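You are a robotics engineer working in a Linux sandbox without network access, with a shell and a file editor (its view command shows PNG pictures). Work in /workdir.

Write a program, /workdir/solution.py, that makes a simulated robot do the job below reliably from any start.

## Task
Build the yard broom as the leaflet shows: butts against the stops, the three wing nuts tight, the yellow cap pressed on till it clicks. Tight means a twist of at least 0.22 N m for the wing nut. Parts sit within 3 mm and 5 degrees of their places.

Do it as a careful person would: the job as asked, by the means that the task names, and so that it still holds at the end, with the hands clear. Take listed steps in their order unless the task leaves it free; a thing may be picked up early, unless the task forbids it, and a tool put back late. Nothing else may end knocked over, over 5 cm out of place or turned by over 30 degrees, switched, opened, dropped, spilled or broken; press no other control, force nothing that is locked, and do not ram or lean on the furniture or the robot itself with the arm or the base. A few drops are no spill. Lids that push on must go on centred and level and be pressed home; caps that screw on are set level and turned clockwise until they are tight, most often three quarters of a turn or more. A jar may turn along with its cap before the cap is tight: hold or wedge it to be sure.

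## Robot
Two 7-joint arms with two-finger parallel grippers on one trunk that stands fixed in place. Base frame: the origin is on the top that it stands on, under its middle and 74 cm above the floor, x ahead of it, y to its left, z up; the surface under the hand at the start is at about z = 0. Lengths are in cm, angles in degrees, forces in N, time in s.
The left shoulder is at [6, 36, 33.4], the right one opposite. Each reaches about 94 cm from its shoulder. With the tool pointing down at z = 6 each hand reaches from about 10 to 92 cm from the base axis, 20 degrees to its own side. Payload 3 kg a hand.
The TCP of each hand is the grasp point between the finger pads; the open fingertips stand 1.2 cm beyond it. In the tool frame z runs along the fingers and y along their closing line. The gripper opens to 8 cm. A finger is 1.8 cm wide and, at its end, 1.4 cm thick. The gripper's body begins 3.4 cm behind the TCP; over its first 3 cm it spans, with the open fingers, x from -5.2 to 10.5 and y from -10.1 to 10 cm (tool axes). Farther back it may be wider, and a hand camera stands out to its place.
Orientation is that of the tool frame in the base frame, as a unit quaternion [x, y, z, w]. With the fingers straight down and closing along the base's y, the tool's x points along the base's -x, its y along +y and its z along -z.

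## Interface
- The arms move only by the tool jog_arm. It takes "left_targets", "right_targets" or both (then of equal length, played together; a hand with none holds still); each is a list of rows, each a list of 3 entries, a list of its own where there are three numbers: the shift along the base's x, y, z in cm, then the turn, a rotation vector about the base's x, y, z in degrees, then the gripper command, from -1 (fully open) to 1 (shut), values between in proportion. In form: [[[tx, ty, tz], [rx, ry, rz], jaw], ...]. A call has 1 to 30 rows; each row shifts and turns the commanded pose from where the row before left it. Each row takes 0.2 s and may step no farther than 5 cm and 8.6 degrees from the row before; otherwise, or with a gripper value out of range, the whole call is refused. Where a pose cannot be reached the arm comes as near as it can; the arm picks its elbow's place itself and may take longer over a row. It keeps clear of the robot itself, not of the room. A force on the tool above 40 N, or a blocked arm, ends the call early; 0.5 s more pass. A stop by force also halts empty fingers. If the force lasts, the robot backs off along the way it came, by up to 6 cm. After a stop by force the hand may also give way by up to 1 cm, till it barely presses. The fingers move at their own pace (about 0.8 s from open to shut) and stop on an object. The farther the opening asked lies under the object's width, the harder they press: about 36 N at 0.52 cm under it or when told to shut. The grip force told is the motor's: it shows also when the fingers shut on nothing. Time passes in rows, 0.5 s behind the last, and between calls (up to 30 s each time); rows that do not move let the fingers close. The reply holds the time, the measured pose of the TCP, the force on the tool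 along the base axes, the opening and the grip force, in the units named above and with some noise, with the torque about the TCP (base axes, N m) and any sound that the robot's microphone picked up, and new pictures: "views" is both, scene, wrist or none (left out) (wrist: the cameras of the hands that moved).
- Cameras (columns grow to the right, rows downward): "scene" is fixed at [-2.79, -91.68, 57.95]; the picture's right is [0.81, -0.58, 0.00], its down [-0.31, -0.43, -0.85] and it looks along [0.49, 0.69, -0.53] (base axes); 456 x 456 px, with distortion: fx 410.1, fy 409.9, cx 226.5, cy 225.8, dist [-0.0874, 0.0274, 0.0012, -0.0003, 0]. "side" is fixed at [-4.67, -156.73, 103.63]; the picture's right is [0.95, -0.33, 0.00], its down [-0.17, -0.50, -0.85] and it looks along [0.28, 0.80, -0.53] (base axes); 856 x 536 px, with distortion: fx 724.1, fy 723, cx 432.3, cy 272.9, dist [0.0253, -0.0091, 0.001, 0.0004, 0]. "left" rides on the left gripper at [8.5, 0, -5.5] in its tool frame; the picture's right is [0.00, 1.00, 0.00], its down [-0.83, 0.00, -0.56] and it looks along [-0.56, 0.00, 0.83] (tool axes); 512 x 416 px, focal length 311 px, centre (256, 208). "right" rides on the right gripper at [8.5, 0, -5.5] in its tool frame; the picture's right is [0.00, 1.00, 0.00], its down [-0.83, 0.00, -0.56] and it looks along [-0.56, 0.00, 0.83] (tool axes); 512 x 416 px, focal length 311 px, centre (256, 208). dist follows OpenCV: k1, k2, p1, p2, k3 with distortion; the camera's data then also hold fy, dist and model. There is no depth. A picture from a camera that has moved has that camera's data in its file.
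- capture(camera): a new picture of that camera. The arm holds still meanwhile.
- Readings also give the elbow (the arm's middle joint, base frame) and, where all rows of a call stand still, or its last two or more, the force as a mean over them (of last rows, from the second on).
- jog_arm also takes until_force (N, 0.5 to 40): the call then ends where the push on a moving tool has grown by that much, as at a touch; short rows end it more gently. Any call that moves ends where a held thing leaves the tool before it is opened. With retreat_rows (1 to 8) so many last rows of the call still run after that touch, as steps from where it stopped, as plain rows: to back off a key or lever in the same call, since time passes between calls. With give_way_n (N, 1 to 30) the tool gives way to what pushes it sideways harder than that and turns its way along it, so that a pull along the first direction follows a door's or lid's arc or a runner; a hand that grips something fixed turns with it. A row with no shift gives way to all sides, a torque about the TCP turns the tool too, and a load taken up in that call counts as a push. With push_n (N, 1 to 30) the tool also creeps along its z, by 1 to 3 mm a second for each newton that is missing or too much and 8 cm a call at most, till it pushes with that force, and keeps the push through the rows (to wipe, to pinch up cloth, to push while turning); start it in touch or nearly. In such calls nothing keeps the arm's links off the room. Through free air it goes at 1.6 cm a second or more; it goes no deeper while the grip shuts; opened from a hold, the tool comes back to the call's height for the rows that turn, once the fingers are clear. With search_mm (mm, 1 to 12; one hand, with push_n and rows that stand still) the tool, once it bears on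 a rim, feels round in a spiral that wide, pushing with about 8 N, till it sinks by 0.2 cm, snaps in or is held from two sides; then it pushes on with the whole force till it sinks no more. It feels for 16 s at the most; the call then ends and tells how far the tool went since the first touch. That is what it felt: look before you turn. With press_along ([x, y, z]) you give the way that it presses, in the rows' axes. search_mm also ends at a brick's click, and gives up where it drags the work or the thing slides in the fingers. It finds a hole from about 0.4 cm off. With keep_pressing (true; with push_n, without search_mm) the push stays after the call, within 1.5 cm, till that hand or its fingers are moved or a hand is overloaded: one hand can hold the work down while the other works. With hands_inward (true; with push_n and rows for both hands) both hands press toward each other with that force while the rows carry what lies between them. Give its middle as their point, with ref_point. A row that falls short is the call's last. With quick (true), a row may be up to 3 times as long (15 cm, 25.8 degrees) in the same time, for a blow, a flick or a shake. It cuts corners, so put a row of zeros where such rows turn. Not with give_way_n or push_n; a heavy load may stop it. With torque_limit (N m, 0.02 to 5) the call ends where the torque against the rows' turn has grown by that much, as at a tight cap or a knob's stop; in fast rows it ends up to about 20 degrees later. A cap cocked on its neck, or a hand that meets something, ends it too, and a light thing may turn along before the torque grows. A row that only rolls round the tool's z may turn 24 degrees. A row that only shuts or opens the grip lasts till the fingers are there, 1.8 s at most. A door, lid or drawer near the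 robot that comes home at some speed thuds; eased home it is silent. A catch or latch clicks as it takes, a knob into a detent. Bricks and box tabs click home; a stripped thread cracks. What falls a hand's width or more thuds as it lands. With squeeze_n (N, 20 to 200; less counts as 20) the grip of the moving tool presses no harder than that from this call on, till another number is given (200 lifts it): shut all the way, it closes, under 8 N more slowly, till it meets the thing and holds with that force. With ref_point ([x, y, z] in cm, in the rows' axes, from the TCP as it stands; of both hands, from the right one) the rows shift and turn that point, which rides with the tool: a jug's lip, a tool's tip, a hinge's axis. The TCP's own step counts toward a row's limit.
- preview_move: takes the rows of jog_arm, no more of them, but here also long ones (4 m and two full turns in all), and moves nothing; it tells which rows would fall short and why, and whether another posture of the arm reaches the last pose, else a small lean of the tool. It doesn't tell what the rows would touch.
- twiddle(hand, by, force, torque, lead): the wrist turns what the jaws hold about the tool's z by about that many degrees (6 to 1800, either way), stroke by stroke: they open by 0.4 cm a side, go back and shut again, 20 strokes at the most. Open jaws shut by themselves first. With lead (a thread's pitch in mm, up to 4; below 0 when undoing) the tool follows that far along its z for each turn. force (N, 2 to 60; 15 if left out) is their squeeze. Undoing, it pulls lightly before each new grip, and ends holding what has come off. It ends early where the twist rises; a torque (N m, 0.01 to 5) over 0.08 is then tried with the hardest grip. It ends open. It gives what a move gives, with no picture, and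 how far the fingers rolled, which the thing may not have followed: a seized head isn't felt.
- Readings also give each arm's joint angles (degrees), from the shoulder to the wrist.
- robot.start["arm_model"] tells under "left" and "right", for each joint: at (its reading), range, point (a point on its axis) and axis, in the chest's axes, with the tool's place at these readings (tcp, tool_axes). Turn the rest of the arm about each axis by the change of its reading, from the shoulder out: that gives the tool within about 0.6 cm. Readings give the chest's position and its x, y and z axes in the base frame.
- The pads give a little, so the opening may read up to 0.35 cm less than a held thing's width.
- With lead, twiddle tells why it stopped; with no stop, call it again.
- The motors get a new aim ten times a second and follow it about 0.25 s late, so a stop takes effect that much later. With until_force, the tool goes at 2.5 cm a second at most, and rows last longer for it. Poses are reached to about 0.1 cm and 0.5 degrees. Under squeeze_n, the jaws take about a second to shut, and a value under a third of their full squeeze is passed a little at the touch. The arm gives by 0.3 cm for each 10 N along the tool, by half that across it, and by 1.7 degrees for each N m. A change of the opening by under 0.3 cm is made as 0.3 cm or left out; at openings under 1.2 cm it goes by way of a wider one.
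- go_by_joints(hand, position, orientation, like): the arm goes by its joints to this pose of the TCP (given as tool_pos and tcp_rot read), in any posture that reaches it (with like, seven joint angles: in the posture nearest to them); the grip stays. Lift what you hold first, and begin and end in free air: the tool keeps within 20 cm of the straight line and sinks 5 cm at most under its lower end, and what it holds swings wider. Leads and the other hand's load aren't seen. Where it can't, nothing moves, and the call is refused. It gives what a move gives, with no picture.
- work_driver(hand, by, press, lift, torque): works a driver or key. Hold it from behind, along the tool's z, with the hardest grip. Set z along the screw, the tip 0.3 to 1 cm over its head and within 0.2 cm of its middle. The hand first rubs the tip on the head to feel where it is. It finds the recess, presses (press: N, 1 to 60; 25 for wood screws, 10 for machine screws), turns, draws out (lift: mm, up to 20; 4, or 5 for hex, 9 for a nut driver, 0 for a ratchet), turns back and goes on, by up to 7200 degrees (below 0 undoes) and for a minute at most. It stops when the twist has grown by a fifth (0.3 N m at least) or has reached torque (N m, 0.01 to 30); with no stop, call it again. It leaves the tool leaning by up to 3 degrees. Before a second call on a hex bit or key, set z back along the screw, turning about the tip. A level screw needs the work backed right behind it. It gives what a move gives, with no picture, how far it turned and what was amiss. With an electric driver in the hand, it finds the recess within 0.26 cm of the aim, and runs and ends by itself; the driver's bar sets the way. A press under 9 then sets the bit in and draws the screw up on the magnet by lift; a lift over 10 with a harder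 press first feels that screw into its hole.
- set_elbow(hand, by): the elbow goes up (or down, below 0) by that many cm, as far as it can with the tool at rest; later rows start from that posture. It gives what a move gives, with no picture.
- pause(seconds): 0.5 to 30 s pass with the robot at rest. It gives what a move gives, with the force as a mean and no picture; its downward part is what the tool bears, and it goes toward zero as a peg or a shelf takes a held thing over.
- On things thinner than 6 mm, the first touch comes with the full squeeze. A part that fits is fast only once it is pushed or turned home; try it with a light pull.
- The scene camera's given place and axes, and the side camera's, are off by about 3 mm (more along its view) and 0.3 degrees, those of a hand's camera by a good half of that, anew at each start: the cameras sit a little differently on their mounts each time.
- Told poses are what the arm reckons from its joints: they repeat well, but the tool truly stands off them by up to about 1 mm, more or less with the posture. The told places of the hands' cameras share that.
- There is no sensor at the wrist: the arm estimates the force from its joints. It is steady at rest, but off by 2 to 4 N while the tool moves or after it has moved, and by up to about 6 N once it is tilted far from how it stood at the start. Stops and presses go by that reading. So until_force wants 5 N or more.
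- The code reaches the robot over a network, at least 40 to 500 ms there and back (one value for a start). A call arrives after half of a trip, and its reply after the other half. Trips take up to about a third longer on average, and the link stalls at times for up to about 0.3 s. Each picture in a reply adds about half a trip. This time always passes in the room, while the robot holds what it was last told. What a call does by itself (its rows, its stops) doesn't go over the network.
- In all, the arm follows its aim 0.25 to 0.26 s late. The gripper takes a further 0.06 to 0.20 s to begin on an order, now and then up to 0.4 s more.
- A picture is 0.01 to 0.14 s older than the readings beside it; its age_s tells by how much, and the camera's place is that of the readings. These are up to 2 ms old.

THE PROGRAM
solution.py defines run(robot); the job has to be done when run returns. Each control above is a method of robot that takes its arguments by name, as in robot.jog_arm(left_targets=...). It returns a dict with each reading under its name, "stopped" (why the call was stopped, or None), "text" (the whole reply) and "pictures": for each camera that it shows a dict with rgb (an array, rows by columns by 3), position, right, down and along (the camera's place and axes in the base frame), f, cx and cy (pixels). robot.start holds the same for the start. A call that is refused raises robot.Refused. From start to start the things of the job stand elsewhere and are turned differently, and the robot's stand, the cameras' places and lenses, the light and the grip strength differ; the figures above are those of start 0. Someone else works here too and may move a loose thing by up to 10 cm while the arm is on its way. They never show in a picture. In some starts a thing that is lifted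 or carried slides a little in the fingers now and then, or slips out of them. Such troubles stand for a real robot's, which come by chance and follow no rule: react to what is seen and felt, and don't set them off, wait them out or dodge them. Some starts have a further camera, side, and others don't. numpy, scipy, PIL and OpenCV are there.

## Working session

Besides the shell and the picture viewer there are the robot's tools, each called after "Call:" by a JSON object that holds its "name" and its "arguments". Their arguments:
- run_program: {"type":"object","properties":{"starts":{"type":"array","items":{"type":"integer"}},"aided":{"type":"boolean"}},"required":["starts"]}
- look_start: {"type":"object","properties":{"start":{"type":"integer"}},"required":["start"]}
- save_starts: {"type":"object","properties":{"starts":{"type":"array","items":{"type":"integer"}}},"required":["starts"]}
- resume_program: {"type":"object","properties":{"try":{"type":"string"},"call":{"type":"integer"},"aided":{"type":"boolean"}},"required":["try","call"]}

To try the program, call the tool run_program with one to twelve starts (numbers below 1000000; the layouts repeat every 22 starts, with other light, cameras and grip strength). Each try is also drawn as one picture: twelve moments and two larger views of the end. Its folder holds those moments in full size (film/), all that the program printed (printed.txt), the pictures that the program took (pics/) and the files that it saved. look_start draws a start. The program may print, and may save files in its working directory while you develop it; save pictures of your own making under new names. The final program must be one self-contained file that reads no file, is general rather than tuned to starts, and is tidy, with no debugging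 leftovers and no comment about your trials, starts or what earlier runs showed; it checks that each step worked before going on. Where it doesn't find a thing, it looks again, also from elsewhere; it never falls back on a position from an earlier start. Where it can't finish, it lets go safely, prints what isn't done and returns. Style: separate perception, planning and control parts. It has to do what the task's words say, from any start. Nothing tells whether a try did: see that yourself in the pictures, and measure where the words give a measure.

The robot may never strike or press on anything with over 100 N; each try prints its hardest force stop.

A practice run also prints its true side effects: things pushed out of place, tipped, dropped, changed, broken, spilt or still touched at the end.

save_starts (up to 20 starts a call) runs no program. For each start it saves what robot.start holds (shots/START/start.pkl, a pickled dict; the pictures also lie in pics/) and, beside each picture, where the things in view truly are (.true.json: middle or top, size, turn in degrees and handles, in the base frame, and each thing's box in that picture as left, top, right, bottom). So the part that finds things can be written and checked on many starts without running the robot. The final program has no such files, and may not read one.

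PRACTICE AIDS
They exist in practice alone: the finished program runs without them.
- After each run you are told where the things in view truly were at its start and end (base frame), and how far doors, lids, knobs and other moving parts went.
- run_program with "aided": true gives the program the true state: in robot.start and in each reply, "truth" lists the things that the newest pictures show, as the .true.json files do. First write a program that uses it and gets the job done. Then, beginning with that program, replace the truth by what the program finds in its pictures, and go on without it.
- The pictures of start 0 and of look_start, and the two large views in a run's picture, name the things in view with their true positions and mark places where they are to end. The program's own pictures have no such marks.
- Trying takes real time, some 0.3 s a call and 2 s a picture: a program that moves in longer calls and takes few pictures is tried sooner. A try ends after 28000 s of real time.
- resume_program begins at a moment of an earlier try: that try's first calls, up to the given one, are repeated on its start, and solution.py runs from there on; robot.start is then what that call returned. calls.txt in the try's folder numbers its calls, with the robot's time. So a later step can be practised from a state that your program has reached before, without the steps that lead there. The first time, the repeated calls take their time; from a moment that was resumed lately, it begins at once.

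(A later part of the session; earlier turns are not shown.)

Call:
{"name": "run_program", "arguments": {"starts": [58,59,60,61,62,63,64,65,69,70,73,74]}}

```text
start 58: the program ran to its end; ended at 1339 s after 799 calls; force stops 0; side effects: none; picture: runs/043_start58/film.png
truly, at the start (base frame, cm): grooved broom shell middle [33.2, 33.5, 2.4], turned -86.0 degrees; broom bundle middle [12.9, -1.3, 1.2], turned -91.0 degrees; broom bundle middle [22.4, -6.4, 1.2], turned -95.0 degrees; broom bundle middle [30.9, -15.8, 1.2], turned -93.0 degrees; broom bundle middle [36.4, -11.0, 1.2], turned -90.0 degrees; broom bundle middle [41.2, -11.0, 1.2], turned -90.0 degrees; broom bundle middle [46.0, -11.0, 1.2], turned -90.0 degrees; broom bundle middle [50.8, -11.0, 1.2], turned -90.0 degrees; broom bundle middle [61.4, -8.3, 1.2], turned -87.0 degrees; broom handle middle [38.1, 17.8, 1.2], turned -179.0 degrees; handle grip middle [45.8, 12.3, 5.5], turned -97.0 degrees; clamp bar middle [55.9, 34.5, 2.2], turned 0.0 degrees; broom head cover middle [53.9, 64.6, 1.1], turned 40.0 degrees; washer middle [50.3, 46.0, 1.8], turned 90.0 degrees; washer middle [50.3, 41.0, 1.8], turned 90.0 degrees; washer middle [50.3, 36.0, 1.8], turned 90.0 degrees
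truly, at the end (base frame, cm): grooved broom shell middle [36.8, 16.5, 2.4], turned 78.0 degrees; broom bundle middle [43.4, -2.5, 1.5], turned -155.0 degrees; broom bundle middle [23.2, 1.7, 1.5], turned -146.0 degrees; broom bundle middle [28.9, 0.0, 1.5], turned -121.0 degrees; broom bundle middle [25.9, 0.8, 1.5], turned -93.0 degrees; broom bundle middle [31.6, -0.7, 1.5], turned -153.0 degrees; broom bundle middle [34.5, -1.3, 1.5], turned -155.0 degrees; broom bundle middle [37.4, -1.9, 1.5], turned -161.0 degrees; broom bundle middle [40.4, -2.2, 1.5], turned -158.0 degrees; broom handle middle [40.4, 33.7, 1.6], turned -102.0 degrees; handle grip middle [43.7, 55.5, 1.5], turned 169.0 degrees; clamp bar middle [36.1, 12.6, 2.6], turned 78.0 degrees; broom head cover middle [36.8, 16.6, 3.8], turned 78.0 degrees; washer middle [37.6, 20.6, 3.4], turned -42.0 degrees; washer middle [46.3, 10.5, 3.4], turned -42.0 degrees; washer middle [25.6, 14.9, 3.4], turned -162.0 degrees
FAILED ion.py", line 3018, in guarded
    try: job.work(**kw); print('done' if not job.undone() else 'paused')
         ~~~~~~~~^^^^^^
  File "solution.py", line 2919, in work
    raise Trouble(str(trouble))
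<run_path>.Trouble: the grip is not where it was

['1 cap to fit', 'a grip to bring home', 'handle to set straight']

start 59: the program ran to its end; ended at 1591 s after 1017 calls; force stops 0; side effects: none; picture: runs/043_start59/film.png
truly, at the start (base frame, cm): grooved broom shell middle [24.9, 13.5, 2.4], turned -75.0 degrees; broom bundle middle [17.8, -33.5, 1.2], turned -81.0 degrees; broom bundle middle [26.2, -30.7, 1.2], turned -92.0 degrees; broom bundle middle [31.6, -31.0, 1.2], turned -90.0 degrees; broom bundle middle [36.4, -31.0, 1.2], turned -90.0 degrees; broom bundle middle [41.5, -29.2, 1.2], turned -90.0 degrees; broom bundle middle [46.0, -31.0, 1.2], turned -90.0 degrees; broom bundle middle [50.8, -31.0, 1.2], turned -90.0 degrees; broom bundle middle [58.9, -27.3, 1.2], turned -87.0 degrees; broom handle middle [29.6, -2.3, 1.2], turned 176.0 degrees; handle grip middle [44.9, -7.7, 5.5], turned -89.0 degrees; clamp bar middle [58.4, 14.8, 2.2], turned -3.0 degrees; broom head cover middle [49.5, 48.7, 1.1], turned 63.0 degrees; washer middle [53.3, 26.5, 1.8], turned 87.0 degrees; washer middle [53.1, 21.5, 1.8], turned 87.0 degrees; washer middle [52.9, 16.6, 1.8], turned 87.0 degrees
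truly, at the end (base frame, cm): grooved broom shell middle [37.5, 5.6, 2.4], turned -50.0 degrees; broom bundle middle [18.7, 12.3, 1.5], turned -132.0 degrees; broom bundle middle [27.2, 20.3, 1.5], turned 133.0 degrees; broom bundle middle [29.5, 22.1, 1.5], turned 120.0 degrees; broom bundle middle [22.7, 16.4, 1.5], turned 161.0 degrees; broom bundle middle [20.7, 14.3, 1.5], turned 175.0 degrees; broom bundle middle [24.9, 18.4, 1.5], turned 149.0 degrees; broom bundle middle [34.3, 25.4, 1.5], turned 96.0 degrees; broom bundle middle [31.8, 23.8, 1.5], turned 109.0 degrees; broom handle middle [48.9, -7.7, 1.6], turned 130.0 degrees; handle grip middle [54.7, -14.6, 1.5], turned 40.0 degrees; clamp bar middle [34.9, 8.7, 2.6], turned -50.0 degrees; broom head cover middle [37.6, 5.6, 3.9], turned -50.0 degrees; washer middle [43.1, 15.5, 3.4], turned 102.0 degrees; washer middle [40.2, 2.4, 3.5], turned 101.0 degrees; washer middle [26.9, 1.8, 3.4], turned 100.0 degrees
paused
['handle to set straight']

start 60: the program ran to its end; ended at 1268 s after 771 calls; force stops 0; side effects: none; picture: runs/043_start60/film.png
truly, at the start (base frame, cm): grooved broom shell middle [32.3, 43.1, 2.4], turned -54.0 degrees; broom bundle middle [12.1, 0.2, 1.2], turned -86.0 degrees; broom bundle middle [21.7, -1.7, 1.2], turned -87.0 degrees; broom bundle middle [29.6, -1.5, 1.2], turned -84.0 degrees; broom bundle middle [36.4, -1.0, 1.2], turned -90.0 degrees; broom bundle middle [41.2, -1.0, 1.2], turned -90.0 degrees; broom bundle middle [46.0, -1.0, 1.2], turned -90.0 degrees; broom bundle middle [50.8, -1.0, 1.2], turned -90.0 degrees; broom bundle middle [59.3, 4.7, 1.2], turned -85.0 degrees; broom handle middle [39.0, 25.8, 1.2],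 turned 178.0 degrees; handle grip middle [34.3, 20.2, 5.5], turned -121.0 degrees; clamp bar middle [55.9, 44.5, 2.2], turned 0.0 degrees; broom head cover middle [55.2, 77.0, 1.1], turned -109.0 degrees; washer middle [50.3, 56.0, 1.8], turned 90.0 degrees; washer middle [50.3, 51.0, 1.8], turned 90.0 degrees; washer middle [50.3, 46.0, 1.8], turned 90.0 degrees
truly, at the end (base frame, cm): grooved broom shell middle [41.0, 23.7, 2.4], turned 86.0 degrees; broom bundle middle [50.0, 5.9, 1.5], turned -31.0 degrees; broom bundle middle [29.6, 7.4, 1.5], turned -148.0 degrees; broom bundle middle [41.2, 5.7, 1.5], turned -78.0 degrees; broom bundle middle [38.2, 6.0, 1.5], turned -100.0 degrees; broom bundle middle [44.1, 5.7, 1.5], turned -59.0 degrees; broom bundle middle [46.9, 5.8, 1.5], turned 1.0 degrees; broom bundle middle [32.4, 6.8, 1.5], turned -136.0 degrees; broom bundle middle [35.3, 6.3, 1.5], turned -121.0 degrees; broom handle middle [42.1, 41.2, 1.6], turned -93.0 degrees; handle grip middle [42.7, 50.2, 1.5], turned -100.0 degrees; clamp bar middle [40.8, 19.8, 2.6], turned 86.0 degrees; broom head cover middle [41.0, 23.8, 3.9], turned 86.0 degrees; washer middle [41.4, 28.0, 3.5], turned -34.0 degrees; washer middle [51.3, 19.2, 3.4], turned -34.0 degrees; washer middle [30.2, 20.6, 3.4], turned 176.0 degrees
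done

start 61: the program ran to its end; ended at 1442 s after 838 calls; force stops 0; side effects: none; picture: runs/043_start61/film.png
truly, at the start (base frame, cm): grooved broom shell middle [35.6, 53.8, 2.4], turned -173.0 degrees; broom bundle middle [13.6, -7.1, 1.2], turned -81.0 degrees; broom bundle middle [25.5, -3.2, 1.2], turned -92.0 degrees; broom bundle middle [31.6, -11.0, 1.2], turned -90.0 degrees; broom bundle middle [36.4, -11.0, 1.2], turned -90.0 degrees; broom bundle middle [41.2, -9.6, 1.2], turned -90.0 degrees; broom bundle middle [46.1, -12.3, 1.2], turned -89.0 degrees; broom bundle middle [50.8, -11.0, 1.2], turned -90.0 degrees; broom bundle middle [58.3, -10.1, 1.2], turned -92.0 degrees; broom handle middle [40.2, 18.0, 1.2], turned -178.0 degrees; handle grip middle [32.6, 24.9, 5.5], turned 19.0 degrees; clamp bar middle [58.3, 37.0, 2.2], turned 9.0 degrees; broom head cover middle [61.7, 66.6, 1.1], turned 29.0 degrees; washer middle [51.1, 47.6, 1.8], turned 99.0 degrees; washer middle [51.8, 42.6, 1.8], turned 99.0 degrees; washer middle [52.6, 37.7, 1.8], turned 99.0 degrees
truly, at the end (base frame, cm): grooved broom shell middle [44.5, 16.1, 2.4], turned 102.0 degrees; broom bundle middle [46.7, -1.8, 1.5], turned -22.0 degrees; broom bundle middle [38.0, -2.9, 1.5], turned -20.0 degrees; broom bundle middle [40.9, -2.6, 1.5], turned -16.0 degrees; broom bundle middle [43.8, -2.3, 1.5], turned -15.0 degrees; broom bundle middle [49.6, -1.1, 1.5], turned -28.0 degrees; broom bundle middle [55.4, 0.4, 1.5], turned -86.0 degrees; broom bundle middle [52.5, -0.5, 1.5], turned -55.0 degrees; broom bundle middle [58.1, 1.3, 1.5], turned -114.0 degrees; broom handle middle [40.2, 33.3, 1.5], turned -75.0 degrees;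 handle grip middle [37.8, 42.2, 1.5], turned 15.0 degrees; clamp bar middle [45.4, 12.2, 2.6], turned -78.0 degrees; broom head cover middle [44.5, 16.2, 3.9], turned 102.0 degrees; washer middle [43.6, 20.2, 3.5], turned -18.0 degrees; washer middle [55.7, 14.5, 3.4], turned -168.0 degrees; washer middle [35.0, 10.1, 3.4], turned -10.0 degrees
paused
['1 cap to fit', 'handle to set straight']

start 62: the program ran to its end; ended at 1584 s after 880 calls; force stops 0; side effects: none; picture: runs/043_start62/film.png
truly, at the start (base frame, cm): grooved broom shell middle [27.5, 39.9, 2.4], turned -107.0 degrees; broom bundle middle [11.8, 7.4, 1.2], turned -75.0 degrees; broom bundle middle [21.8, -0.5, 1.2], turned -90.0 degrees; broom bundle middle [30.9, 0.4, 1.2], turned -93.0 degrees; broom bundle middle [36.5, 0.2, 1.2], turned -90.0 degrees; broom bundle middle [41.2, -1.0, 1.2], turned -90.0 degrees; broom bundle middle [46.0, -1.0, 1.2], turned -90.0 degrees; broom bundle middle [50.8, -1.0, 1.2], turned -90.0 degrees; broom bundle middle [60.4, 1.9, 1.2], turned -87.0 degrees; broom handle middle [38.5, 26.5, 1.2], turned -180.0 degrees; handle grip middle [24.0, 20.9, 5.5], turned 96.0 degrees; clamp bar middle [52.0, 45.8, 2.2], turned 1.0 degrees; broom head cover middle [54.7, 72.7, 1.1], turned -88.0 degrees; washer middle [46.2, 57.2, 1.8], turned 91.0 degrees; washer middle [46.3, 52.2, 1.8], turned 91.0 degrees; washer middle [46.4, 47.2, 1.8], turned 91.0 degrees
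truly, at the end (base frame, cm): grooved broom shell middle [38.3, 13.3, 2.4], turned 89.0 degrees; broom bundle middle [27.7, -4.1, 1.5], turned -87.0 degrees; broom bundle middle [33.6, -4.8, 1.5], turned -83.0 degrees; broom bundle middle [48.3, -4.4, 1.5], turned -98.0 degrees; broom bundle middle [36.6, -5.1, 1.5], turned -83.0 degrees; broom bundle middle [39.4, -5.1, 1.5], turned -83.0 degrees; broom bundle middle [30.6, -4.5, 1.5], turned -85.0 degrees; broom bundle middle [42.4, -5.0, 1.5], turned -84.0 degrees; broom handle middle [38.1, 30.8, 1.5], turned -89.0 degrees; handle grip middle [38.1, 39.8, 1.5], turned 1.0 degrees; clamp bar middle [38.2, 9.3, 2.6], turned 89.0 degrees; broom head cover middle [38.2, 13.4, 3.9], turned 89.0 degrees; washer middle [38.3, 17.5, 3.5], turned -8.0 degrees; washer middle [48.8, 9.3, 3.4], turned -30.0 degrees; washer middle [27.6, 9.5, 3.4], turned -30.0 degrees; hanging cap middle [51.2, 21.1, 1.4], turned 45.0 degrees
paused
['1 cap to fit', 'handle to set straight']

start 63: the program ran to its end; ended at 1311 s after 748 calls; force stops 0; side effects: none; picture: runs/043_start63/film.png
truly, at the start (base frame, cm): grooved broom shell middle [31.0, 40.8, 2.4], turned -103.0 degrees; broom bundle middle [13.9, -10.5, 1.2], turned -72.0 degrees; broom bundle middle [25.5, -9.9, 1.2], turned -89.0 degrees; broom bundle middle [31.6, -11.7, 1.2], turned -91.0 degrees; broom bundle middle [36.4, -11.0, 1.2], turned -90.0 degrees; broom bundle middle [41.0, -13.2, 1.2], turned -90.0 degrees; broom bundle middle [46.0, -11.0, 1.2], turned -90.0 degrees; broom bundle middle [50.8, -11.0, 1.2], turned -90.0 degrees; broom bundle middle [60.5, -7.8, 1.2], turned -93.0 degrees; broom handle middle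 [28.0, 19.5, 1.2], turned -170.0 degrees; handle grip middle [11.2, 11.7, 5.5], turned 39.0 degrees; clamp bar middle [55.9, 34.5, 2.2], turned 0.0 degrees; broom head cover middle [50.2, 64.4, 1.1], turned 179.0 degrees; washer middle [50.3, 46.0, 1.8], turned 90.0 degrees; washer middle [50.3, 41.0, 1.8], turned 90.0 degrees; washer middle [50.3, 36.0, 1.8], turned 90.0 degrees
truly, at the end (base frame, cm): grooved broom shell middle [39.4, 14.2, 2.4], turned 94.0 degrees; broom bundle middle [50.8, -2.3, 1.5], turned -7.0 degrees; broom bundle middle [44.9, -3.3, 1.5], turned -27.0 degrees; broom bundle middle [30.3, -3.6, 1.5], turned -170.0 degrees; broom bundle middle [33.2, -3.8, 1.5], turned -159.0 degrees; broom bundle middle [39.1, -3.8, 1.5], turned -105.0 degrees; broom bundle middle [36.1, -3.8, 1.5], turned -141.0 degrees; broom bundle middle [41.9, -3.6, 1.5], turned -61.0 degrees; broom bundle middle [47.6, -2.9, 1.5], turned -17.0 degrees; broom handle middle [38.2, 31.6, 1.6], turned -87.0 degrees; handle grip middle [37.6, 40.6, 1.5], turned 3.0 degrees; clamp bar middle [39.6, 10.2, 2.6], turned -86.0 degrees; broom head cover middle [39.4, 14.3, 3.9], turned 94.0 degrees; washer middle [39.0, 18.4, 3.5], turned -26.0 degrees; washer middle [50.2, 11.0, 3.4], turned -26.0 degrees; washer middle [29.0, 9.5, 3.4], turned -25.0 degrees
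paused
['handle to set straight']

start 64: the program ran to its end; ended at 1372 s after 714 calls; force stops 0; side effects: none; picture: runs/043_start64/film.png
truly, at the start (base frame, cm): grooved broom shell middle [33.2, 44.7, 2.4], turned -154.0 degrees; broom bundle middle [16.0, -0.2, 1.2], turned -84.0 degrees; broom bundle middle [24.5, -3.1, 1.2], turned -90.0 degrees; broom bundle middle [31.0, -1.9, 1.2], turned -87.0 degrees; broom bundle middle [36.4, -1.0, 1.2], turned -90.0 degrees; broom bundle middle [41.2, -1.0, 1.2], turned -90.0 degrees; broom bundle middle [46.0, -1.0, 1.2], turned -90.0 degrees; broom bundle middle [50.8, -1.0, 1.2], turned -90.0 degrees; broom bundle middle [58.1, 1.9, 1.2], turned -84.0 degrees; broom handle middle [37.6, 26.9, 1.2], turned -176.0 degrees; handle grip middle [58.5, 23.3, 5.5], turned -97.0 degrees; clamp bar middle [55.0, 46.1, 2.2], turned -2.0 degrees; broom head cover middle [46.8, 75.9, 1.1], turned 162.0 degrees; washer middle [49.8, 57.8, 1.8], turned 88.0 degrees; washer middle [49.7, 52.8, 1.8], turned 88.0 degrees; washer middle [49.5, 47.8, 1.8], turned 88.0 degrees
truly, at the end (base frame, cm): grooved broom shell middle [40.5, 24.5, 2.4], turned 94.0 degrees; broom bundle middle [52.1, 8.1, 1.5], turned -85.0 degrees; broom bundle middle [49.1, 7.5, 1.5], turned -81.0 degrees; broom bundle middle [31.5, 6.6, 1.5], turned -92.0 degrees; broom bundle middle [34.4, 6.4, 1.5], turned -91.0 degrees; broom bundle middle [37.4, 6.4, 1.5], turned -90.0 degrees; broom bundle middle [43.2, 6.7, 1.5], turned -89.0 degrees; broom bundle middle [40.3, 6.5, 1.5], turned -89.0 degrees; broom bundle middle [46.2, 6.6, 1.5], turned -89.0 degrees; broom handle middle [39.1, 41.9, 1.5], turned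 -86.0 degrees; handle grip middle [38.4, 50.9, 1.5], turned 5.0 degrees; clamp bar middle [40.8, 20.5, 2.6], turned -86.0 degrees; broom head cover middle [40.6, 24.5, 3.9], turned 94.0 degrees; washer middle [40.2, 28.6, 3.5], turned -26.0 degrees; washer middle [51.4, 21.4, 3.4], turned -25.0 degrees; washer middle [30.2, 19.7, 3.4], turned -26.0 degrees
paused
['1 cap to fit', 'handle to set straight']

start 65: the program ran to its end; ended at 1438 s after 788 calls; force stops 0; side effects: none; picture: runs/043_start65/film.png
truly, at the start (base frame, cm): grooved broom shell middle [37.8, 54.3, 2.4], turned 9.0 degrees; broom bundle middle [20.7, -8.4, 1.2], turned -89.0 degrees; broom bundle middle [13.7, -3.5, 1.2], turned -96.0 degrees; broom bundle middle [29.7, -15.3, 1.2], turned -85.0 degrees; broom bundle middle [36.4, -11.0, 1.2], turned -90.0 degrees; broom bundle middle [41.2, -11.0, 1.2], turned -90.0 degrees; broom bundle middle [46.0, -11.0, 1.2], turned -90.0 degrees; broom bundle middle [50.8, -11.0, 1.2], turned -90.0 degrees; broom bundle middle [58.7, -4.2, 1.2], turned -88.0 degrees; broom handle middle [38.5, 16.5, 1.2], turned -180.0 degrees; handle grip middle [27.9, 33.1, 5.5], turned -175.0 degrees; clamp bar middle [57.5, 36.0, 2.2], turned -5.0 degrees; broom head cover middle [59.6, 66.5, 1.1], turned 4.0 degrees; washer middle [53.0, 47.9, 1.8], turned 85.0 degrees; washer middle [52.5, 43.0, 1.8], turned 85.0 degrees; washer middle [52.1, 38.0, 1.8], turned 85.0 degrees
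truly, at the end (base frame, cm): grooved broom shell middle [40.3, 12.9, 2.4], turned 89.0 degrees; broom bundle middle [47.5, -4.7, 1.5], turned -104.0 degrees; broom bundle middle [50.4, -4.3, 1.5], turned -113.0 degrees; broom bundle middle [29.8, -4.1, 1.5], turned -65.0 degrees; broom bundle middle [32.8, -4.5, 1.5], turned -64.0 degrees; broom bundle middle [38.6, -5.0, 1.5], turned -89.0 degrees; broom bundle middle [35.7, -4.8, 1.5], turned -80.0 degrees; broom bundle middle [41.6, -5.0, 1.5], turned -101.0 degrees; broom bundle middle [44.5, -4.8, 1.5], turned -99.0 degrees; broom handle middle [40.3, 30.5, 1.6], turned -90.0 degrees; handle grip middle [40.3, 39.5, 1.5], turned -1.0 degrees; clamp bar middle [40.3, 9.0, 2.6], turned -91.0 degrees; broom head cover middle [40.2, 12.9, 3.8], turned 89.0 degrees; washer middle [40.3, 17.2, 3.5], turned -30.0 degrees; washer middle [50.8, 9.0, 3.4], turned -30.0 degrees; washer middle [29.6, 9.2, 3.4], turned -30.0 degrees
done

start 69: the program ran to its end; ended at 1324 s after 680 calls; force stops 0; side effects: none; picture: runs/043_start69/film.png
truly, at the start (base frame, cm): grooved broom shell middle [26.3, 39.4, 2.4], turned -166.0 degrees; broom bundle middle [16.8, -5.7, 1.2], turned -91.0 degrees; broom bundle middle [25.8, -10.7, 1.2], turned -92.0 degrees; broom bundle middle [31.6, -11.0, 1.2], turned -90.0 degrees; broom bundle middle [36.4, -11.0, 1.2], turned -90.0 degrees; broom bundle middle [41.2, -11.0, 1.2], turned -90.0 degrees; broom bundle middle [46.0, -11.0, 1.2], turned -90.0 degrees; broom bundle middle [50.8, -11.0, 1.2], turned -90.0 degrees; broom bundle middle [56.6, -11.6, 1.2], turned -94.0 degrees; broom handle middle [27.1, 18.2, 1.2], turned 180.0 degrees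; handle grip middle [63.1, -1.9, 5.5], turned -137.0 degrees; clamp bar middle [52.8, 38.0, 2.2], turned 8.0 degrees; broom head cover middle [55.3, 66.3, 1.1], turned 121.0 degrees; washer middle [45.7, 48.6, 1.8], turned 98.0 degrees; washer middle [46.4, 43.7, 1.8], turned 98.0 degrees; washer middle [47.0, 38.7, 1.8], turned 98.0 degrees
truly, at the end (base frame, cm): grooved broom shell middle [37.1, 15.5, 2.4], turned 90.0 degrees; broom bundle middle [44.2, -2.0, 1.5], turned -31.0 degrees; broom bundle middle [41.4, -2.2, 1.5], turned -84.0 degrees; broom bundle middle [26.9, -1.7, 1.5], turned -164.0 degrees; broom bundle middle [29.8, -2.0, 1.5], turned -154.0 degrees; broom bundle middle [32.7, -2.3, 1.5], turned -139.0 degrees; broom bundle middle [35.7, -2.4, 1.5], turned -121.0 degrees; broom bundle middle [38.6, -2.4, 1.5], turned -88.0 degrees; broom bundle middle [47.4, -1.6, 1.5], turned -19.0 degrees; broom handle middle [37.0, 33.1, 1.4], turned -90.0 degrees; handle grip middle [23.5, 65.9, 1.5], turned -75.0 degrees; clamp bar middle [37.1, 11.5, 2.6], turned 90.0 degrees; broom head cover middle [37.1, 15.5, 3.9], turned 90.0 degrees; washer middle [47.7, 11.6, 3.4], turned -29.0 degrees; washer middle [37.1, 19.7, 3.6], turned -29.0 degrees; washer middle [26.5, 11.5, 3.4], turned -179.0 degrees
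FAILED ion.py", line 3018, in guarded
    try: job.work(**kw); print('done' if not job.undone() else 'paused')
         ~~~~~~~~^^^^^^
  File "solution.py", line 2919, in work
    raise Trouble(str(trouble))
<run_path>.Trouble: the wing nut cannot be moved

['1 wing nut to fit', '1 grip to fit', '1 cap to fit', 'wing nuts to tighten', 'handle to set straight']

start 70: the program ran to its end; ended at 1513 s after 863 calls; force stops 0; side effects: none; picture: runs/043_start70/film.png
truly, at the start (base frame, cm): grooved broom shell middle [33.0, 30.1, 2.4], turned -90.0 degrees; broom bundle middle [14.6, -1.4, 1.2], turned -92.0 degrees; broom bundle middle [26.2, -12.0, 1.2], turned -88.0 degrees; broom bundle middle [31.6, -11.0, 1.2], turned -90.0 degrees; broom bundle middle [36.5, -13.2, 1.2], turned -90.0 degrees; broom bundle middle [41.2, -11.0, 1.2], turned -90.0 degrees; broom bundle middle [46.0, -11.0, 1.2], turned -90.0 degrees; broom bundle middle [50.8, -11.0, 1.2], turned -90.0 degrees; broom bundle middle [58.7, -5.0, 1.2], turned -91.0 degrees; broom handle middle [36.3, 17.8, 1.2], turned 177.0 degrees; handle grip middle [33.3, 46.7, 5.5], turned 71.0 degrees; clamp bar middle [54.7, 35.4, 2.2], turned -1.0 degrees; broom head cover middle [47.8, 63.7, 1.1], turned -82.0 degrees; washer middle [49.2, 46.9, 1.8], turned 89.0 degrees; washer middle [49.1, 41.9, 1.8], turned 89.0 degrees; washer middle [49.1, 36.9, 1.8], turned 89.0 degrees
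truly, at the end (base frame, cm): grooved broom shell middle [41.5, 13.6, 2.4], turned 94.0 degrees; broom bundle middle [52.9, -2.9, 1.5], turned -111.0 degrees; broom bundle middle [50.0, -3.4, 1.5], turned -111.0 degrees; broom bundle middle [32.4, -4.2, 1.5], turned -40.0 degrees; broom bundle middle [35.3, -4.4, 1.5], turned -50.0 degrees; broom bundle middle [38.3, -4.5, 1.5], turned -69.0 degrees; broom bundle middle [41.2, -4.4, 1.5], turned -94.0 degrees; broom bundle middle [44.2, -4.2, 1.5], turned -99.0 degrees; broom bundle middle [47.1, -3.8, 1.5], turned -105.0 degrees; broom handle middle [40.2, 31.1, 1.6], turned -86.0 degrees; handle grip middle [38.3, 52.9, 1.5], turned 6.0 degrees; clamp bar middle [41.9, 9.7, 2.6], turned -86.0 degrees; broom head cover middle [41.4, 13.7, 3.8], turned 94.0 degrees; washer middle [41.2, 17.8, 3.4], turned -26.0 degrees; washer middle [52.3, 10.4, 3.4], turned -26.0 degrees; washer middle [31.2, 9.0, 3.4], turned -27.0 degrees
FAILED ion.py", line 3018, in guarded
    try: job.work(**kw); print('done' if not job.undone() else 'paused')
         ~~~~~~~~^^^^^^
  File "solution.py", line 2919, in work
    raise Trouble(str(trouble))
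<run_path>.Trouble: the grip is not where it was

['1 cap to fit', 'a grip to bring home', 'handle to set straight']

start 73: the program ran to its end; ended at 737 s after 442 calls; force stops 0; side effects: none; picture: runs/043_start73/film.png
truly, at the start (base frame, cm): grooved broom shell middle [35.0, 16.7, 2.4], turned -179.0 degrees; broom bundle middle [18.4, -27.1, 1.2], turned -92.0 degrees; broom bundle middle [24.3, -29.0, 1.2], turned -88.0 degrees; broom bundle middle [31.6, -31.0, 1.2], turned -90.0 degrees; broom bundle middle [36.4, -31.0, 1.2], turned -90.0 degrees; broom bundle middle [41.2, -31.0, 1.2], turned -90.0 degrees; broom bundle middle [46.0, -31.0, 1.2], turned -90.0 degrees; broom bundle middle [50.8, -31.0, 1.2], turned -90.0 degrees; broom bundle middle [60.1, -34.1, 1.2], turned -85.0 degrees; broom handle middle [38.5, -3.5, 1.2], turned -180.0 degrees; handle grip middle [10.5, -11.5, 5.5], turned -150.0 degrees; clamp bar middle [55.0, 13.4, 2.2], turned -3.0 degrees; broom head cover middle [51.2, 42.5, 1.1], turned -87.0 degrees; washer middle [50.0, 25.2, 1.8], turned 87.0 degrees; washer middle [49.7, 20.2, 1.8], turned 87.0 degrees; washer middle [49.5, 15.2, 1.8], turned 87.0 degrees
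truly, at the end (base frame, cm): grooved broom shell middle [31.0, -2.0, 2.4], turned -66.0 degrees; broom bundle middle [18.4, -27.1, 1.2], turned -92.0 degrees; broom bundle middle [50.3, -29.4, 1.2], turned -88.0 degrees; broom bundle middle [27.7, 16.3, 1.5], turned 112.0 degrees; broom bundle middle [36.5, -30.9, 1.2], turned -90.0 degrees; broom bundle middle [22.3, 14.0, 1.5], turned 120.0 degrees; broom bundle middle [24.9, 15.5, 1.5], turned 115.0 degrees; broom bundle middle [33.2, 18.2, 1.5], turned 103.0 degrees; broom bundle middle [30.4, 17.4, 1.5], turned 108.0 degrees; broom handle middle [70.1, 42.7, 1.2], turned -90.0 degrees; handle grip middle [70.2, -34.1, 1.5], turned 90.0 degrees; clamp bar middle [55.0, 13.4, 2.2], turned -3.0 degrees; broom head cover middle [51.2, 42.5, 1.1], turned -87.0 degrees; washer middle [50.0, 25.2, 1.8], turned 87.0 degrees; washer middle [49.7, 20.2, 1.8], turned 87.0 degrees; washer middle [49.5, 15.2, 1.8], turned 87.0 degrees
FAILED .py", line 3018, in guarded
    try: job.work(**kw); print('done' if not job.undone() else 'paused')
         ~~~~~~~~^^^^^^
  File "solution.py", line 2919, in work
    raise Trouble(str(trouble))
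<run_path>.Trouble: the right hand has no clear way

['3 bundle to fit', '1 clamp bar to fit', '1 handle to fit', '1 cover to fit', '3 washer to fit', '3 wing nut to fit', '1 grip to fit', '1 cap to fit', 'butts to bring to the stops', 'wing nuts to tighten', 'handle to set straight']

start 74: the program ran to its end; ended at 1459 s after 822 calls; force stops 1, the hardest at 40 N; side effects: none; picture: runs/043_start74/film.png
truly, at the start (base frame, cm): grooved broom shell middle [31.3, 48.6, 2.4], turned 153.0 degrees; broom bundle middle [12.0, -2.8, 1.2], turned -99.0 degrees; broom bundle middle [19.3, -8.9, 1.2], turned -90.0 degrees; broom bundle middle [27.4, -14.1, 1.2], turned -92.0 degrees; broom bundle middle [34.5, -14.8, 1.2], turned -92.0 degrees; broom bundle middle [39.7, -11.8, 1.2], turned -90.0 degrees; broom bundle middle [46.0, -11.0, 1.2], turned -90.0 degrees; broom bundle middle [50.8, -12.1, 1.2], turned -90.0 degrees; broom bundle middle [58.3, -12.8, 1.2], turned -99.0 degrees; broom handle middle [37.6, 16.3, 1.2], turned 178.0 degrees; handle grip middle [30.7, 29.9, 5.5], turned -8.0 degrees; clamp bar middle [57.2, 35.1, 2.2], turned 1.0 degrees; broom head cover middle [65.3, 62.7, 1.1], turned -67.0 degrees; washer middle [51.4, 46.5, 1.8], turned 91.0 degrees; washer middle [51.5, 41.5, 1.8], turned 91.0 degrees; washer middle [51.5, 36.5, 1.8], turned 91.0 degrees
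truly, at the end (base frame, cm): grooved broom shell middle [39.8, 14.5, 2.4], turned 90.0 degrees; broom bundle middle [50.0, -2.6, 1.5], turned -69.0 degrees; broom bundle middle [47.1, -3.0, 1.5], turned -57.0 degrees; broom bundle middle [29.6, -2.7, 1.5], turned -93.0 degrees; broom bundle middle [32.4, -3.1, 1.5], turned -91.0 degrees; broom bundle middle [38.2, -3.4, 1.5], turned -96.0 degrees; broom bundle middle [35.3, -3.3, 1.5], turned -93.0 degrees; broom bundle middle [41.2, -3.4, 1.5], turned -101.0 degrees; broom bundle middle [44.2, -3.3, 1.5], turned -82.0 degrees; broom handle middle [39.7, 32.0, 1.6], turned -90.0 degrees; handle grip middle [39.4, 54.0, 1.5], turned 3.0 degrees; clamp bar middle [39.9, 10.5, 2.6], turned 90.0 degrees; broom head cover middle [39.7, 14.5, 3.9], turned 90.0 degrees; washer middle [39.8, 18.7, 3.5], turned -29.0 degrees; washer middle [50.4, 10.6, 3.4], turned -30.0 degrees; washer middle [29.2, 10.5, 3.4], turned -179.0 degrees
paused
['1 cap to fit', 'a grip to bring home', 'handle to set straight']
```

```bash
cd /workdir; for s in 58 59 60 61 62 63 64 65 69 70 73 74; do echo "== $s"; grep -n "^TROUBLE\|^END\|^ASKEW\|^to go\|^pushed\|^pressed\|^blocked\|^searched" runs/043_start$s/log.txt | cut -c1-130; done
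```

```text
== 58
779:ASKEW 0.18171747425245144
844:blocked 0.3018707394483613 about the tool's z of: [310.0, -120.0]
850:searched 0.5360408083596013 ight_moment: [-0.23, 0.0, 0.17]
863:pushed 11.657704168519533 [-0.2 -1.7 -1.9] None
871:to go grip 2.0518917207833525
875:TROUBLE the grip is not where it was
928:to go grip 1.9860794254400673
932:TROUBLE the grip is not where it was
982:to go grip 1.9847479043458591
986:TROUBLE the grip is not where it was
1035:to go grip 1.9851700592865384
1039:TROUBLE the grip is not where it was
1089:to go grip 1.9783360004554922
1093:TROUBLE the grip is not where it was
1142:to go grip 1.9907281555803849
1146:TROUBLE the grip is not where it was
1197:to go grip 2.010718539239413
1201:TROUBLE the grip is not where it was
1266:END ['1 cap to fit', 'a grip to bring home', 'handle to set straight'] cpu 150 wall min 48
== 59
387:TROUBLE the bundle slipped out of the fingers
617:TROUBLE the bundle slipped out of the fingers
637:TROUBLE the bundle slipped out of the fingers
966:TROUBLE the washer slipped out of the fingers
1018:TROUBLE the washer has slid in the fingers
1136:ASKEW -0.6789732867893576
1174:ASKEW -0.06958551392852996
1257:blocked 0.36438144889832813  about the tool's z of: [90.0, -300.0]
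1263:searched 8.26993116886316 ce: [0.0, -0.3, -0.3]
1276:pushed -0.5473161517780838 [ 5.9 -7.4  0.3] None
1283:to go grip 0.10000000000000098
1336:blocked -0.13653900960218124  about the tool's z of: [90.0, -310.0]
1342:searched 1.9466047626486116 , 31.6, 35.2]
1351:pushed -0.0035391625852838615 [ 5.6 -3.8 -0.8] None
1358:to go cap 0.8727937258881511
1363:pressed 22 [-1.2   1.23  0.12] [-0.3  0.5  0.3] snap
1369:to go cap 0.5502007667685547
1389:END ['handle to set straight'] cpu 117 wall min 54
== 60
864:ASKEW -0.6943571792361354
896:ASKEW -0.2615226198959135
938:TROUBLE the grip is not where it was
997:pushed -0.567102864098814 [ 1.7 15.2  0.4] None
1003:to go grip 0.05000000000000093
1043:pushed 0.11142019721088303 [1.7 8.  0.5] None
1049:to go cap 0.6611442587516692
1054:pressed 22 [-0.14 -1.41  0.19] [1.4 3.6 0.6] None
1060:to go cap 0.593254862281583
1065:pressed 30 [-0.13 -1.9   0.22] [1.3 2.  0. ] snap
1071:to go cap 0.3570577213492925
1085:ASKEW 0.04418092670800888
1091:END [] cpu 190 wall min 48
== 61
464:TROUBLE the clamp bar slipped out of the fingers
640:TROUBLE the fingers met something over the washer
814:ASKEW 0.4710039007721889
887:pushed -0.9961083637409551 [-3.6  2.4 -1. ] None
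893:to go grip 8.881784197001252e-16
954:blocked -0.12844658081396432  about the tool's z of: [340.0, -100.0]
960:searched 1.9785044584884801 31.8, -136.9]
969:pushed -0.08112608767956431 [-2.   5.7  0.1] None
976:TROUBLE the cap is not on the handle
1168:END ['1 cap to fit', 'handle to set straight'] cpu 130 wall min 50
== 62
847:TROUBLE the washer slipped out of the fingers
1015:TROUBLE the wing nut slipped out of the fingers
1087:ASKEW -0.29503262091722604
1154:blocked 0.39244239891854704 n about the tool's z of: [320.0, -110.0]
1160:searched 0.7001353010693023 moment: [-0.12, 0.06, -0.1]
1174:pushed 11.214604754470216 [-3.3  2.4 -1.5] None
1181:to go grip 2.036583231436815
1185:TROUBLE the grip is not where it was
1238:to go grip 2.0445293921671137
1243:TROUBLE the grip is not where it was
1290:to go grip 12.94015124753966
1306:to go grip -0.049999999999999156
1321:END ['1 cap to fit', 'handle to set straight'] cpu 245 wall min 53
== 63
786:ASKEW 0.8976894393096586
819:ASKEW -0.602000096686993
851:ASKEW 0.2883286289170428
924:pushed -0.6870872994279509 [-0.8 12.9  1.9] None
932:to go grip 0.05000000000000093
978:pushed 0.11273434001952154 [-1.9  9.   3.1] None
986:to go cap 0.5087395446546665
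991:pressed 22 [ 0.32 -1.53  0.08] [-3.1  1.8  2.1] snap
997:to go cap 0.35140527878238004
1014:END ['handle to set straight'] cpu 140 wall min 51
== 64
694:TROUBLE the fingers met something over the wing nut
735:TROUBLE the fingers met something over the wing nut
790:TROUBLE the right hand has no clear way
893:ASKEW 0.5329449374081037
926:ASKEW -0.5140469147657143
958:ASKEW 0.5347366731959369
990:ASKEW -0.816186710693728
1055:searched 0.6877970761968157 moment: [-0.23, 0.36, -0.01]
1069:pushed -0.990271814264176 [ 2.7  2.8 -2. ] None
1076:to go grip 0.05000000000000093
1093:END ['1 cap to fit', 'handle to set straight'] cpu 363 wall min 54
== 65
241:TROUBLE the right hand has no clear way
843:ASKEW -0.3489060286160566
912:blocked 0.3003447921318738 about the tool's z of: [320.0, -110.0]
918:searched 0.5438882023234868 ht_moment: [-0.09, -0.06, 0.02]
933:pushed -1.150542182315668 [ 1.   0.4 -1.7] None
940:to go grip 0.20000000000000107
984:pushed 0.13277997994834578 [ 0.1  8.2 -2.4] None
991:to go cap 0.7975069398920098
996:pressed 22 [ 0.02 -1.76  0.09] [ 0.3  1.5 -0.4] snap
1003:to go cap 0.39301772188999706
1017:ASKEW 1.3653761230952455
1049:ASKEW 0.010345743204254632
1056:END [] cpu 142 wall min 52
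== 69
234:TROUBLE the wing nut is not where it was
290:TROUBLE the right hand has no clear way
823:TROUBLE the fingers missed the wing nut
901:TROUBLE the wing nut is not where it was
978:TROUBLE the wing nut cannot be moved
1002:TROUBLE the wing nut cannot be moved
1025:TROUBLE the wing nut cannot be moved
1048:TROUBLE the wing nut cannot be moved
1071:TROUBLE the wing nut cannot be moved
1094:TROUBLE the wing nut cannot be moved
1148:END ['1 wing nut to fit', '1 grip to fit', '1 cap to fit', 'wing nuts to tighten', 'handle to set straight'] cpu 311 wall min
== 70
556:TROUBLE the hole of the handle does not face up
865:ASKEW 0.2007327327531243
932:blocked 0.286543348655087 about the tool's z of: [320.0, -110.0]
938:searched 0.6153859858074782 ght_moment: [-0.42, 0.21, 0.01]
952:pushed 11.33264888194321 [0.3 0.2 0.3] None
960:to go grip 1.9877222269338226
964:TROUBLE the grip is not where it was
1017:to go grip 1.9859081535188672
1022:TROUBLE the grip is not where it was
1071:to go grip 2.0082930484086177
1076:TROUBLE the grip is not where it was
1125:to go grip 2.0348224880753953
1129:TROUBLE the grip is not where it was
1178:to go grip 1.9956986580711522
1182:TROUBLE the grip is not where it was
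1231:to go grip 1.992111418252204
1235:TROUBLE the grip is not where it was
1284:to go grip 2.011585382153516
1289:TROUBLE the grip is not where it was
1356:END ['1 cap to fit', 'a grip to bring home', 'handle to set straight'] cpu 155 wall min 52
== 73
474:TROUBLE the left hand has no clear way
542:TROUBLE the right hand has no clear way
583:TROUBLE the right hand has no clear way
611:TROUBLE the bundle cannot be moved
646:TROUBLE the right hand has no clear way
685:TROUBLE the right hand has no clear way
742:END ['3 bundle to fit', '1 clamp bar to fit', '1 handle to fit', '1 cover to fit', '3 washer to fit', '3 wing nut to fit', '1 
== 74
816:ASKEW -0.03400808327057803
882:blocked 0.43820446809636593 0]
889:searched 0.6896035274795977 ht_width: 1.98
903:pushed 11.194257082719929 [ 1.4 -1.  -0.5] None
911:TROUBLE the grip is not on the handle
975:pushed 11.15155534979997 [ 0.7  0.3 -0.6] None
982:to go grip 1.971204565886282
986:TROUBLE the grip is not where it was
1038:to go grip 1.9766427290989697
1042:TROUBLE the grip is not where it was
1092:to go grip 1.968678686114103
1096:TROUBLE the grip is not where it was
1143:to go grip 2.013714106375538
1147:TROUBLE the grip is not where it was
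1195:to go grip 1.9697536710866999
1200:TROUBLE the grip is not where it was
1234:END ['1 cap to fit', 'a grip to bring home', 'handle to set straight'] cpu 148 wall min 52
```

```bash
cd /workdir; cat dev/lg.sh; bash dev/lg.sh 043 58 815 875 230
```

```text
#!/bin/bash
# lg.sh RUN START FROM TO [width]
sed -n "$3,$4p" /workdir/runs/$1*_start$2/log.txt | grep -v '^    \|\^\^\|~~\|^  File\|^Traceback\|^<run_path' | sed "s/{'views': 'wrist'}/V/; s/{'hand'.*//; s/{'until_force': \([0-9.]*\)}/U\1/; s/  */ /g; s/; another posture of the arm reaches the last pose/;AP/; s/the arm would meet/meet/" | sed "s/ {'hardest.*//; s/ {'stops so far.*//" | cut -c1-${5:-150}
 #568 946.5 R26 [ 26.51 -49.87 38.31] [-19.1 0.2 0.2] F[ 0.5 1.6 -0.4] Mz-0.07 w5.79 e-11 
 #569 948.1 R5 [ 26.62 -60.45 42.09] [-50.1 -0.4 -0.2] F[-1.4 3.3 0.1] Mz-0.09 w5.79 e-11 
 #571 951.4 L11 [69.46 51.96 8.52] [-165.4 0.1 -0. ] F[-0.8 -0.1 -1.6] Mz0.02 w4.59 e3 
 #572 952.2 L1 [69.43 51.98 8.53] [-165.3 0.1 -0. ] F[-1.1 -0.1 -1.5] Mz0.03 w4.59 e3 V 
refit grip (75.42,53.43,1.47 y-165.5 t0.0,0.0) -> (75.51,53.48,1.47 y-165.4 t0.0,0.0) 0.83 0.83
 #573 953.3 L2 [69.63 52.05 4.6 ] [-165.3 -0. 0. ] F[ 1.3 -2.2 1.3] Mz-0.03 w4.59 e3 
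 #574 955.7 L9 [69.6 52.11 1.55] [-165.3 0.1 -0. ] F[-0.8 -0.8 -0.6] Mz0.08 w4.59 e3 U8.0 
 #575 956.9 L1 [69.59 52.11 1.54] [-165.3 0.1 -0. ] F[-0.4 -0.8 -0.4] Mz0.09 w2.88 e3 
width 2.88 expected 2.94
 #576 958.3 L4 [69.54 52.04 8.54] [-165.3 0.1 0.1] F[ 0.1 -1.2 -3.4] Mz0.1 w2.88 e3 
 #578 964.3 L26 [49.92 57.07 6.22] [30.7 -0.3 0.1] F[-1.1 -0.7 -2.3] Mz0.02 w2.88 e-6 
 #579 966.5 L8 [44.97 58.14 5.8 ] [78.4 0.2 0.1] F[-0.4 -0.7 0.6] Mz0.13 w2.88 e-9 
 #581 973.0 R26 [35.1 5.83 21.3 ] [145.2 0.2 0.1] F[0.1 1.5 0.8] Mz-0.1 w3.81 e0 
 #582 974.6 R5 [36.17 13.78 11.91] [168. -0.1 0.1] F[0.9 0.9 0.4] Mz-0.02 w3.81 e-0 
 #583 975.4 R1 [36.12 13.76 11.87] [167.9 -0.1 0.1] F[0.6 0.9 0.1] Mz-0.03 w3.81 e-0 V 
refit cover (36.87,17.57,2.80 y78.3 t0.0,0.0) -> (36.79,17.57,2.84 y78.0 t0.7,-0.2) 0.97 1.0
 #584 976.5 R2 [36.04 13.73 7.74] [168.3 -0.1 -0.9] F[-0.9 1.7 0.6] Mz-0.06 w3.81 e-0 
 #585 978.9 R9 [36.03 13.76 4.82] [168.3 -0.1 -0.9] F[-0.4 0.8 0.3] Mz0.1 w3.81 e-0 U8.0 
 #586 979.9 R1 [36.03 13.76 4.82] [168.2 -0.1 -0.8] F[-0.2 0.7 0.4] Mz0.09 w1.98 e-0 
width 1.98 expected 2.0
 #587 980.7 L1 [45.04 58.02 5.19] [78.4 -0.1 -0.1] F[ 0.4 -0.3 -3.6] Mz0.16 w2.88 e-9 
 #588 981.5 L1 [45.04 58.05 5.15] [78.4 -0.1 -0.1] F[-0.8 -1.3 -3.9] Mz0.18 w2.88 e-9 V 
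spigot (43.76,50.94,1.65 y78.2 t0.0,0.0) -> (43.62,50.76,1.65 y78.4 t-0.0,0.0) 0.54 0.64 in head (0.88,-0.01,1.65 y0.4 t-0.0,0.0)
 #589 982.4 L1 [45.04 58.05 5.15] [78.4 -0.1 -0.1] F[-0.6 -1.5 -4.2] Mz0.17 w2.88 e-9 V 
in hand grip [ 0.01 0.01 -0.13] [-0. 0.01 0.1 ] 0.95 1.0
 #590 984.1 L5 [44.84 57.37 2.24] [78.4 -0.1 -0.1] F[-1.2 -0.6 -0.1] Mz0.16 w2.88 e-9 
 #591 985.7 L5 [44.85 57.37 1.59] [78.4 -0.1 -0.1] F[-1.3 -1.9 -1.1] Mz0.08 w2.88 e-9 U6.0 
 #592 989.0 L16 [44.65 56.55 1.68] [78.6 0.1 -0.2] F[-3.2 -1.1 -2. ] Mz0.1 w2.88 e-9 U8.0 stopped in row 14 (left hand): the force on the tool changed by as much as was asked; the commanded pose now lies on the row's line, as far 
 #593 990.5 L5 [44.64 56.46 1.64] [78.6 0.1 -0.2] F[ 2. -2. -2.4] Mz0.09 w2.88 e-9 U8.0 stopped in row 4 (left hand): the force on the tool changed by as much as was asked; the commanded pose now lies on the row's line, as far alo
blocked 0.3018707394483613 about the tool's z of: [310.0, -120.0]
chest position: [0.01, -0.01, 33.42]
chest axes: [[1.0, 0.0, 0.0], [0.0, 1.0, 0.0], [0.0, 0.0, 1.0]]
stopped in row 4 (left hand): the force on the tool changed by as much as was asked; the commanded pose now lies on the row's line, as far along as the tool got
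 #594 991.2 L1 [44.64 56.48 1.65] [78.7 0.1 -0.2] F[ 1.9 -2.1 -2.3] Mz0.08 w2.88 e-9 V 
 #595 1008.5 L2 [44.52 56.24 2.23] [78.8 0.5 -0.8] F[2. 6.1 0.1] Mz-0.11 w2.88 e-9 {'push_n': 12, 'search_mm': 3, 'press_along': [-0.20106539741404897, -0.9795778174505517, 7.43070943628798e-05]} {'the left tool went since the fir
searched 0.5360408083596013 ight_moment: [-0.23, 0.0, 0.17]
right_width: 1.98
right_grip_force: 45.5
right_joint angles: [57.5, 32.2, 1.2, 120.3, -1.4, 27.1, -108.5]
right_elbow: [18.71, -15.81, 55.7]
left joints allow a turn about the tool's z of: [310.0, -120.0]
the left tool went since the first touch: [-0.07, -0.18, 0.57]
chest position: [0.01, -0.01, 33.42]
chest axes: [[1.0, 0.0, 0.0], [0.0, 1.0, 0.0], [0.0, 0.0, 1.0]]
 #596 1009.3 L1 [44.52 56.24 2.23] [78.8 0.5 -0.8] F[2.2 6.3 0.1] Mz-0.09 w2.88 e-9 V 
 #597 1010.5 L28 [44.47 56.07 2.29] [78.6 0.4 -0.5] F[-1.1 -2.6 -2.1] Mz-0.03 w2.85 e-9 U10 stopped in row 3 (left hand): the force on the tool changed by as much as was asked; the commanded pose now lies on the row's line, as far
 #598 1011.6 L28 [44.47 55.97 2.21] [78.8 0.3 -0.1] F[-1.5 0.2 -1.7] Mz0.07 w2.85 e-9 U10 stopped in row 2 (left hand): the force on the tool changed by as much as was asked; the commanded pose now lies on the row's line, as far a
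 #599 1013.1 L28 [44.36 55.42 2.29] [79.1 0.4 -0.3] F[-0.2 -1.7 -1.9] Mz0.08 w2.85 e-9 U20 stopped in row 4 (left hand): the force on the tool changed by as much as was asked; the commanded pose now lies on the row's line, as far 
pushed 11.657704168519533 [-0.2 -1.7 -1.9] None
 #600 1014.3 L1 [44.39 55.46 2.24] [78.7 0.1 0.1] F[ 0.1 -0.7 -1.4] Mz0.03 w4.56 e-9 
 #601 1015.6 L4 [44.35 55.46 9.22] [78.7 0.1 0.1] F[-0.6 -1.5 -1.9] Mz0.03 w4.56 e-6 
 #603 1017.9 go_by_joints L0 [44.31 55.41 9.2 ] [78.8 0.2 0. ] F[ 0.7 -1.2 -2.8] Mz0.03 w4.56 e-0 
 #604 1019.7 L6 [46. 52.03 12. ] [ 58.5 -20. 0.1] F[-1.8 -1.9 -3.1] Mz0.02 w7.95 e-0 
 #605 1020.5 L1 [45.98 52.07 12.02] [ 58.6 -20. 0.1] F[-2.3 -1.5 -3.4] Mz0.05 w7.95 e0 V 
spigot (43.51,49.66,1.65 y78.4 t-0.0,0.0) -> (43.47,49.52,1.67 y78.4 t0.0,0.0) 0.83 0.64 in head (0.75,-0.01,1.65 y0.4 t0.0,0.0)
on handle grip (2.05,-0.42,0.00 y0.1 t-0.0,-0.0) 0.62 0.5
to go grip 2.0518917207833525
 #607 1023.0 L6 [42.35 44.81 8.76] [78.4 -0.3 -0. ] F[ 0.7 -1.9 -2.6] Mz0.0 w4.56 e0 
 #608 1023.8 L1 [42.35 44.83 8.76] [78.4 -0.4 0. ] F[ 0.8 -2.1 -2.8] Mz0.01 w4.56 e0 V 
refit grip (41.27,38.80,1.66 y78.4 t0.0,0.0) -> (41.55,38.53,1.66 y78.5 t0.0,0.0) 0.29 0.11
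TROUBLE the grip is not where it was
```

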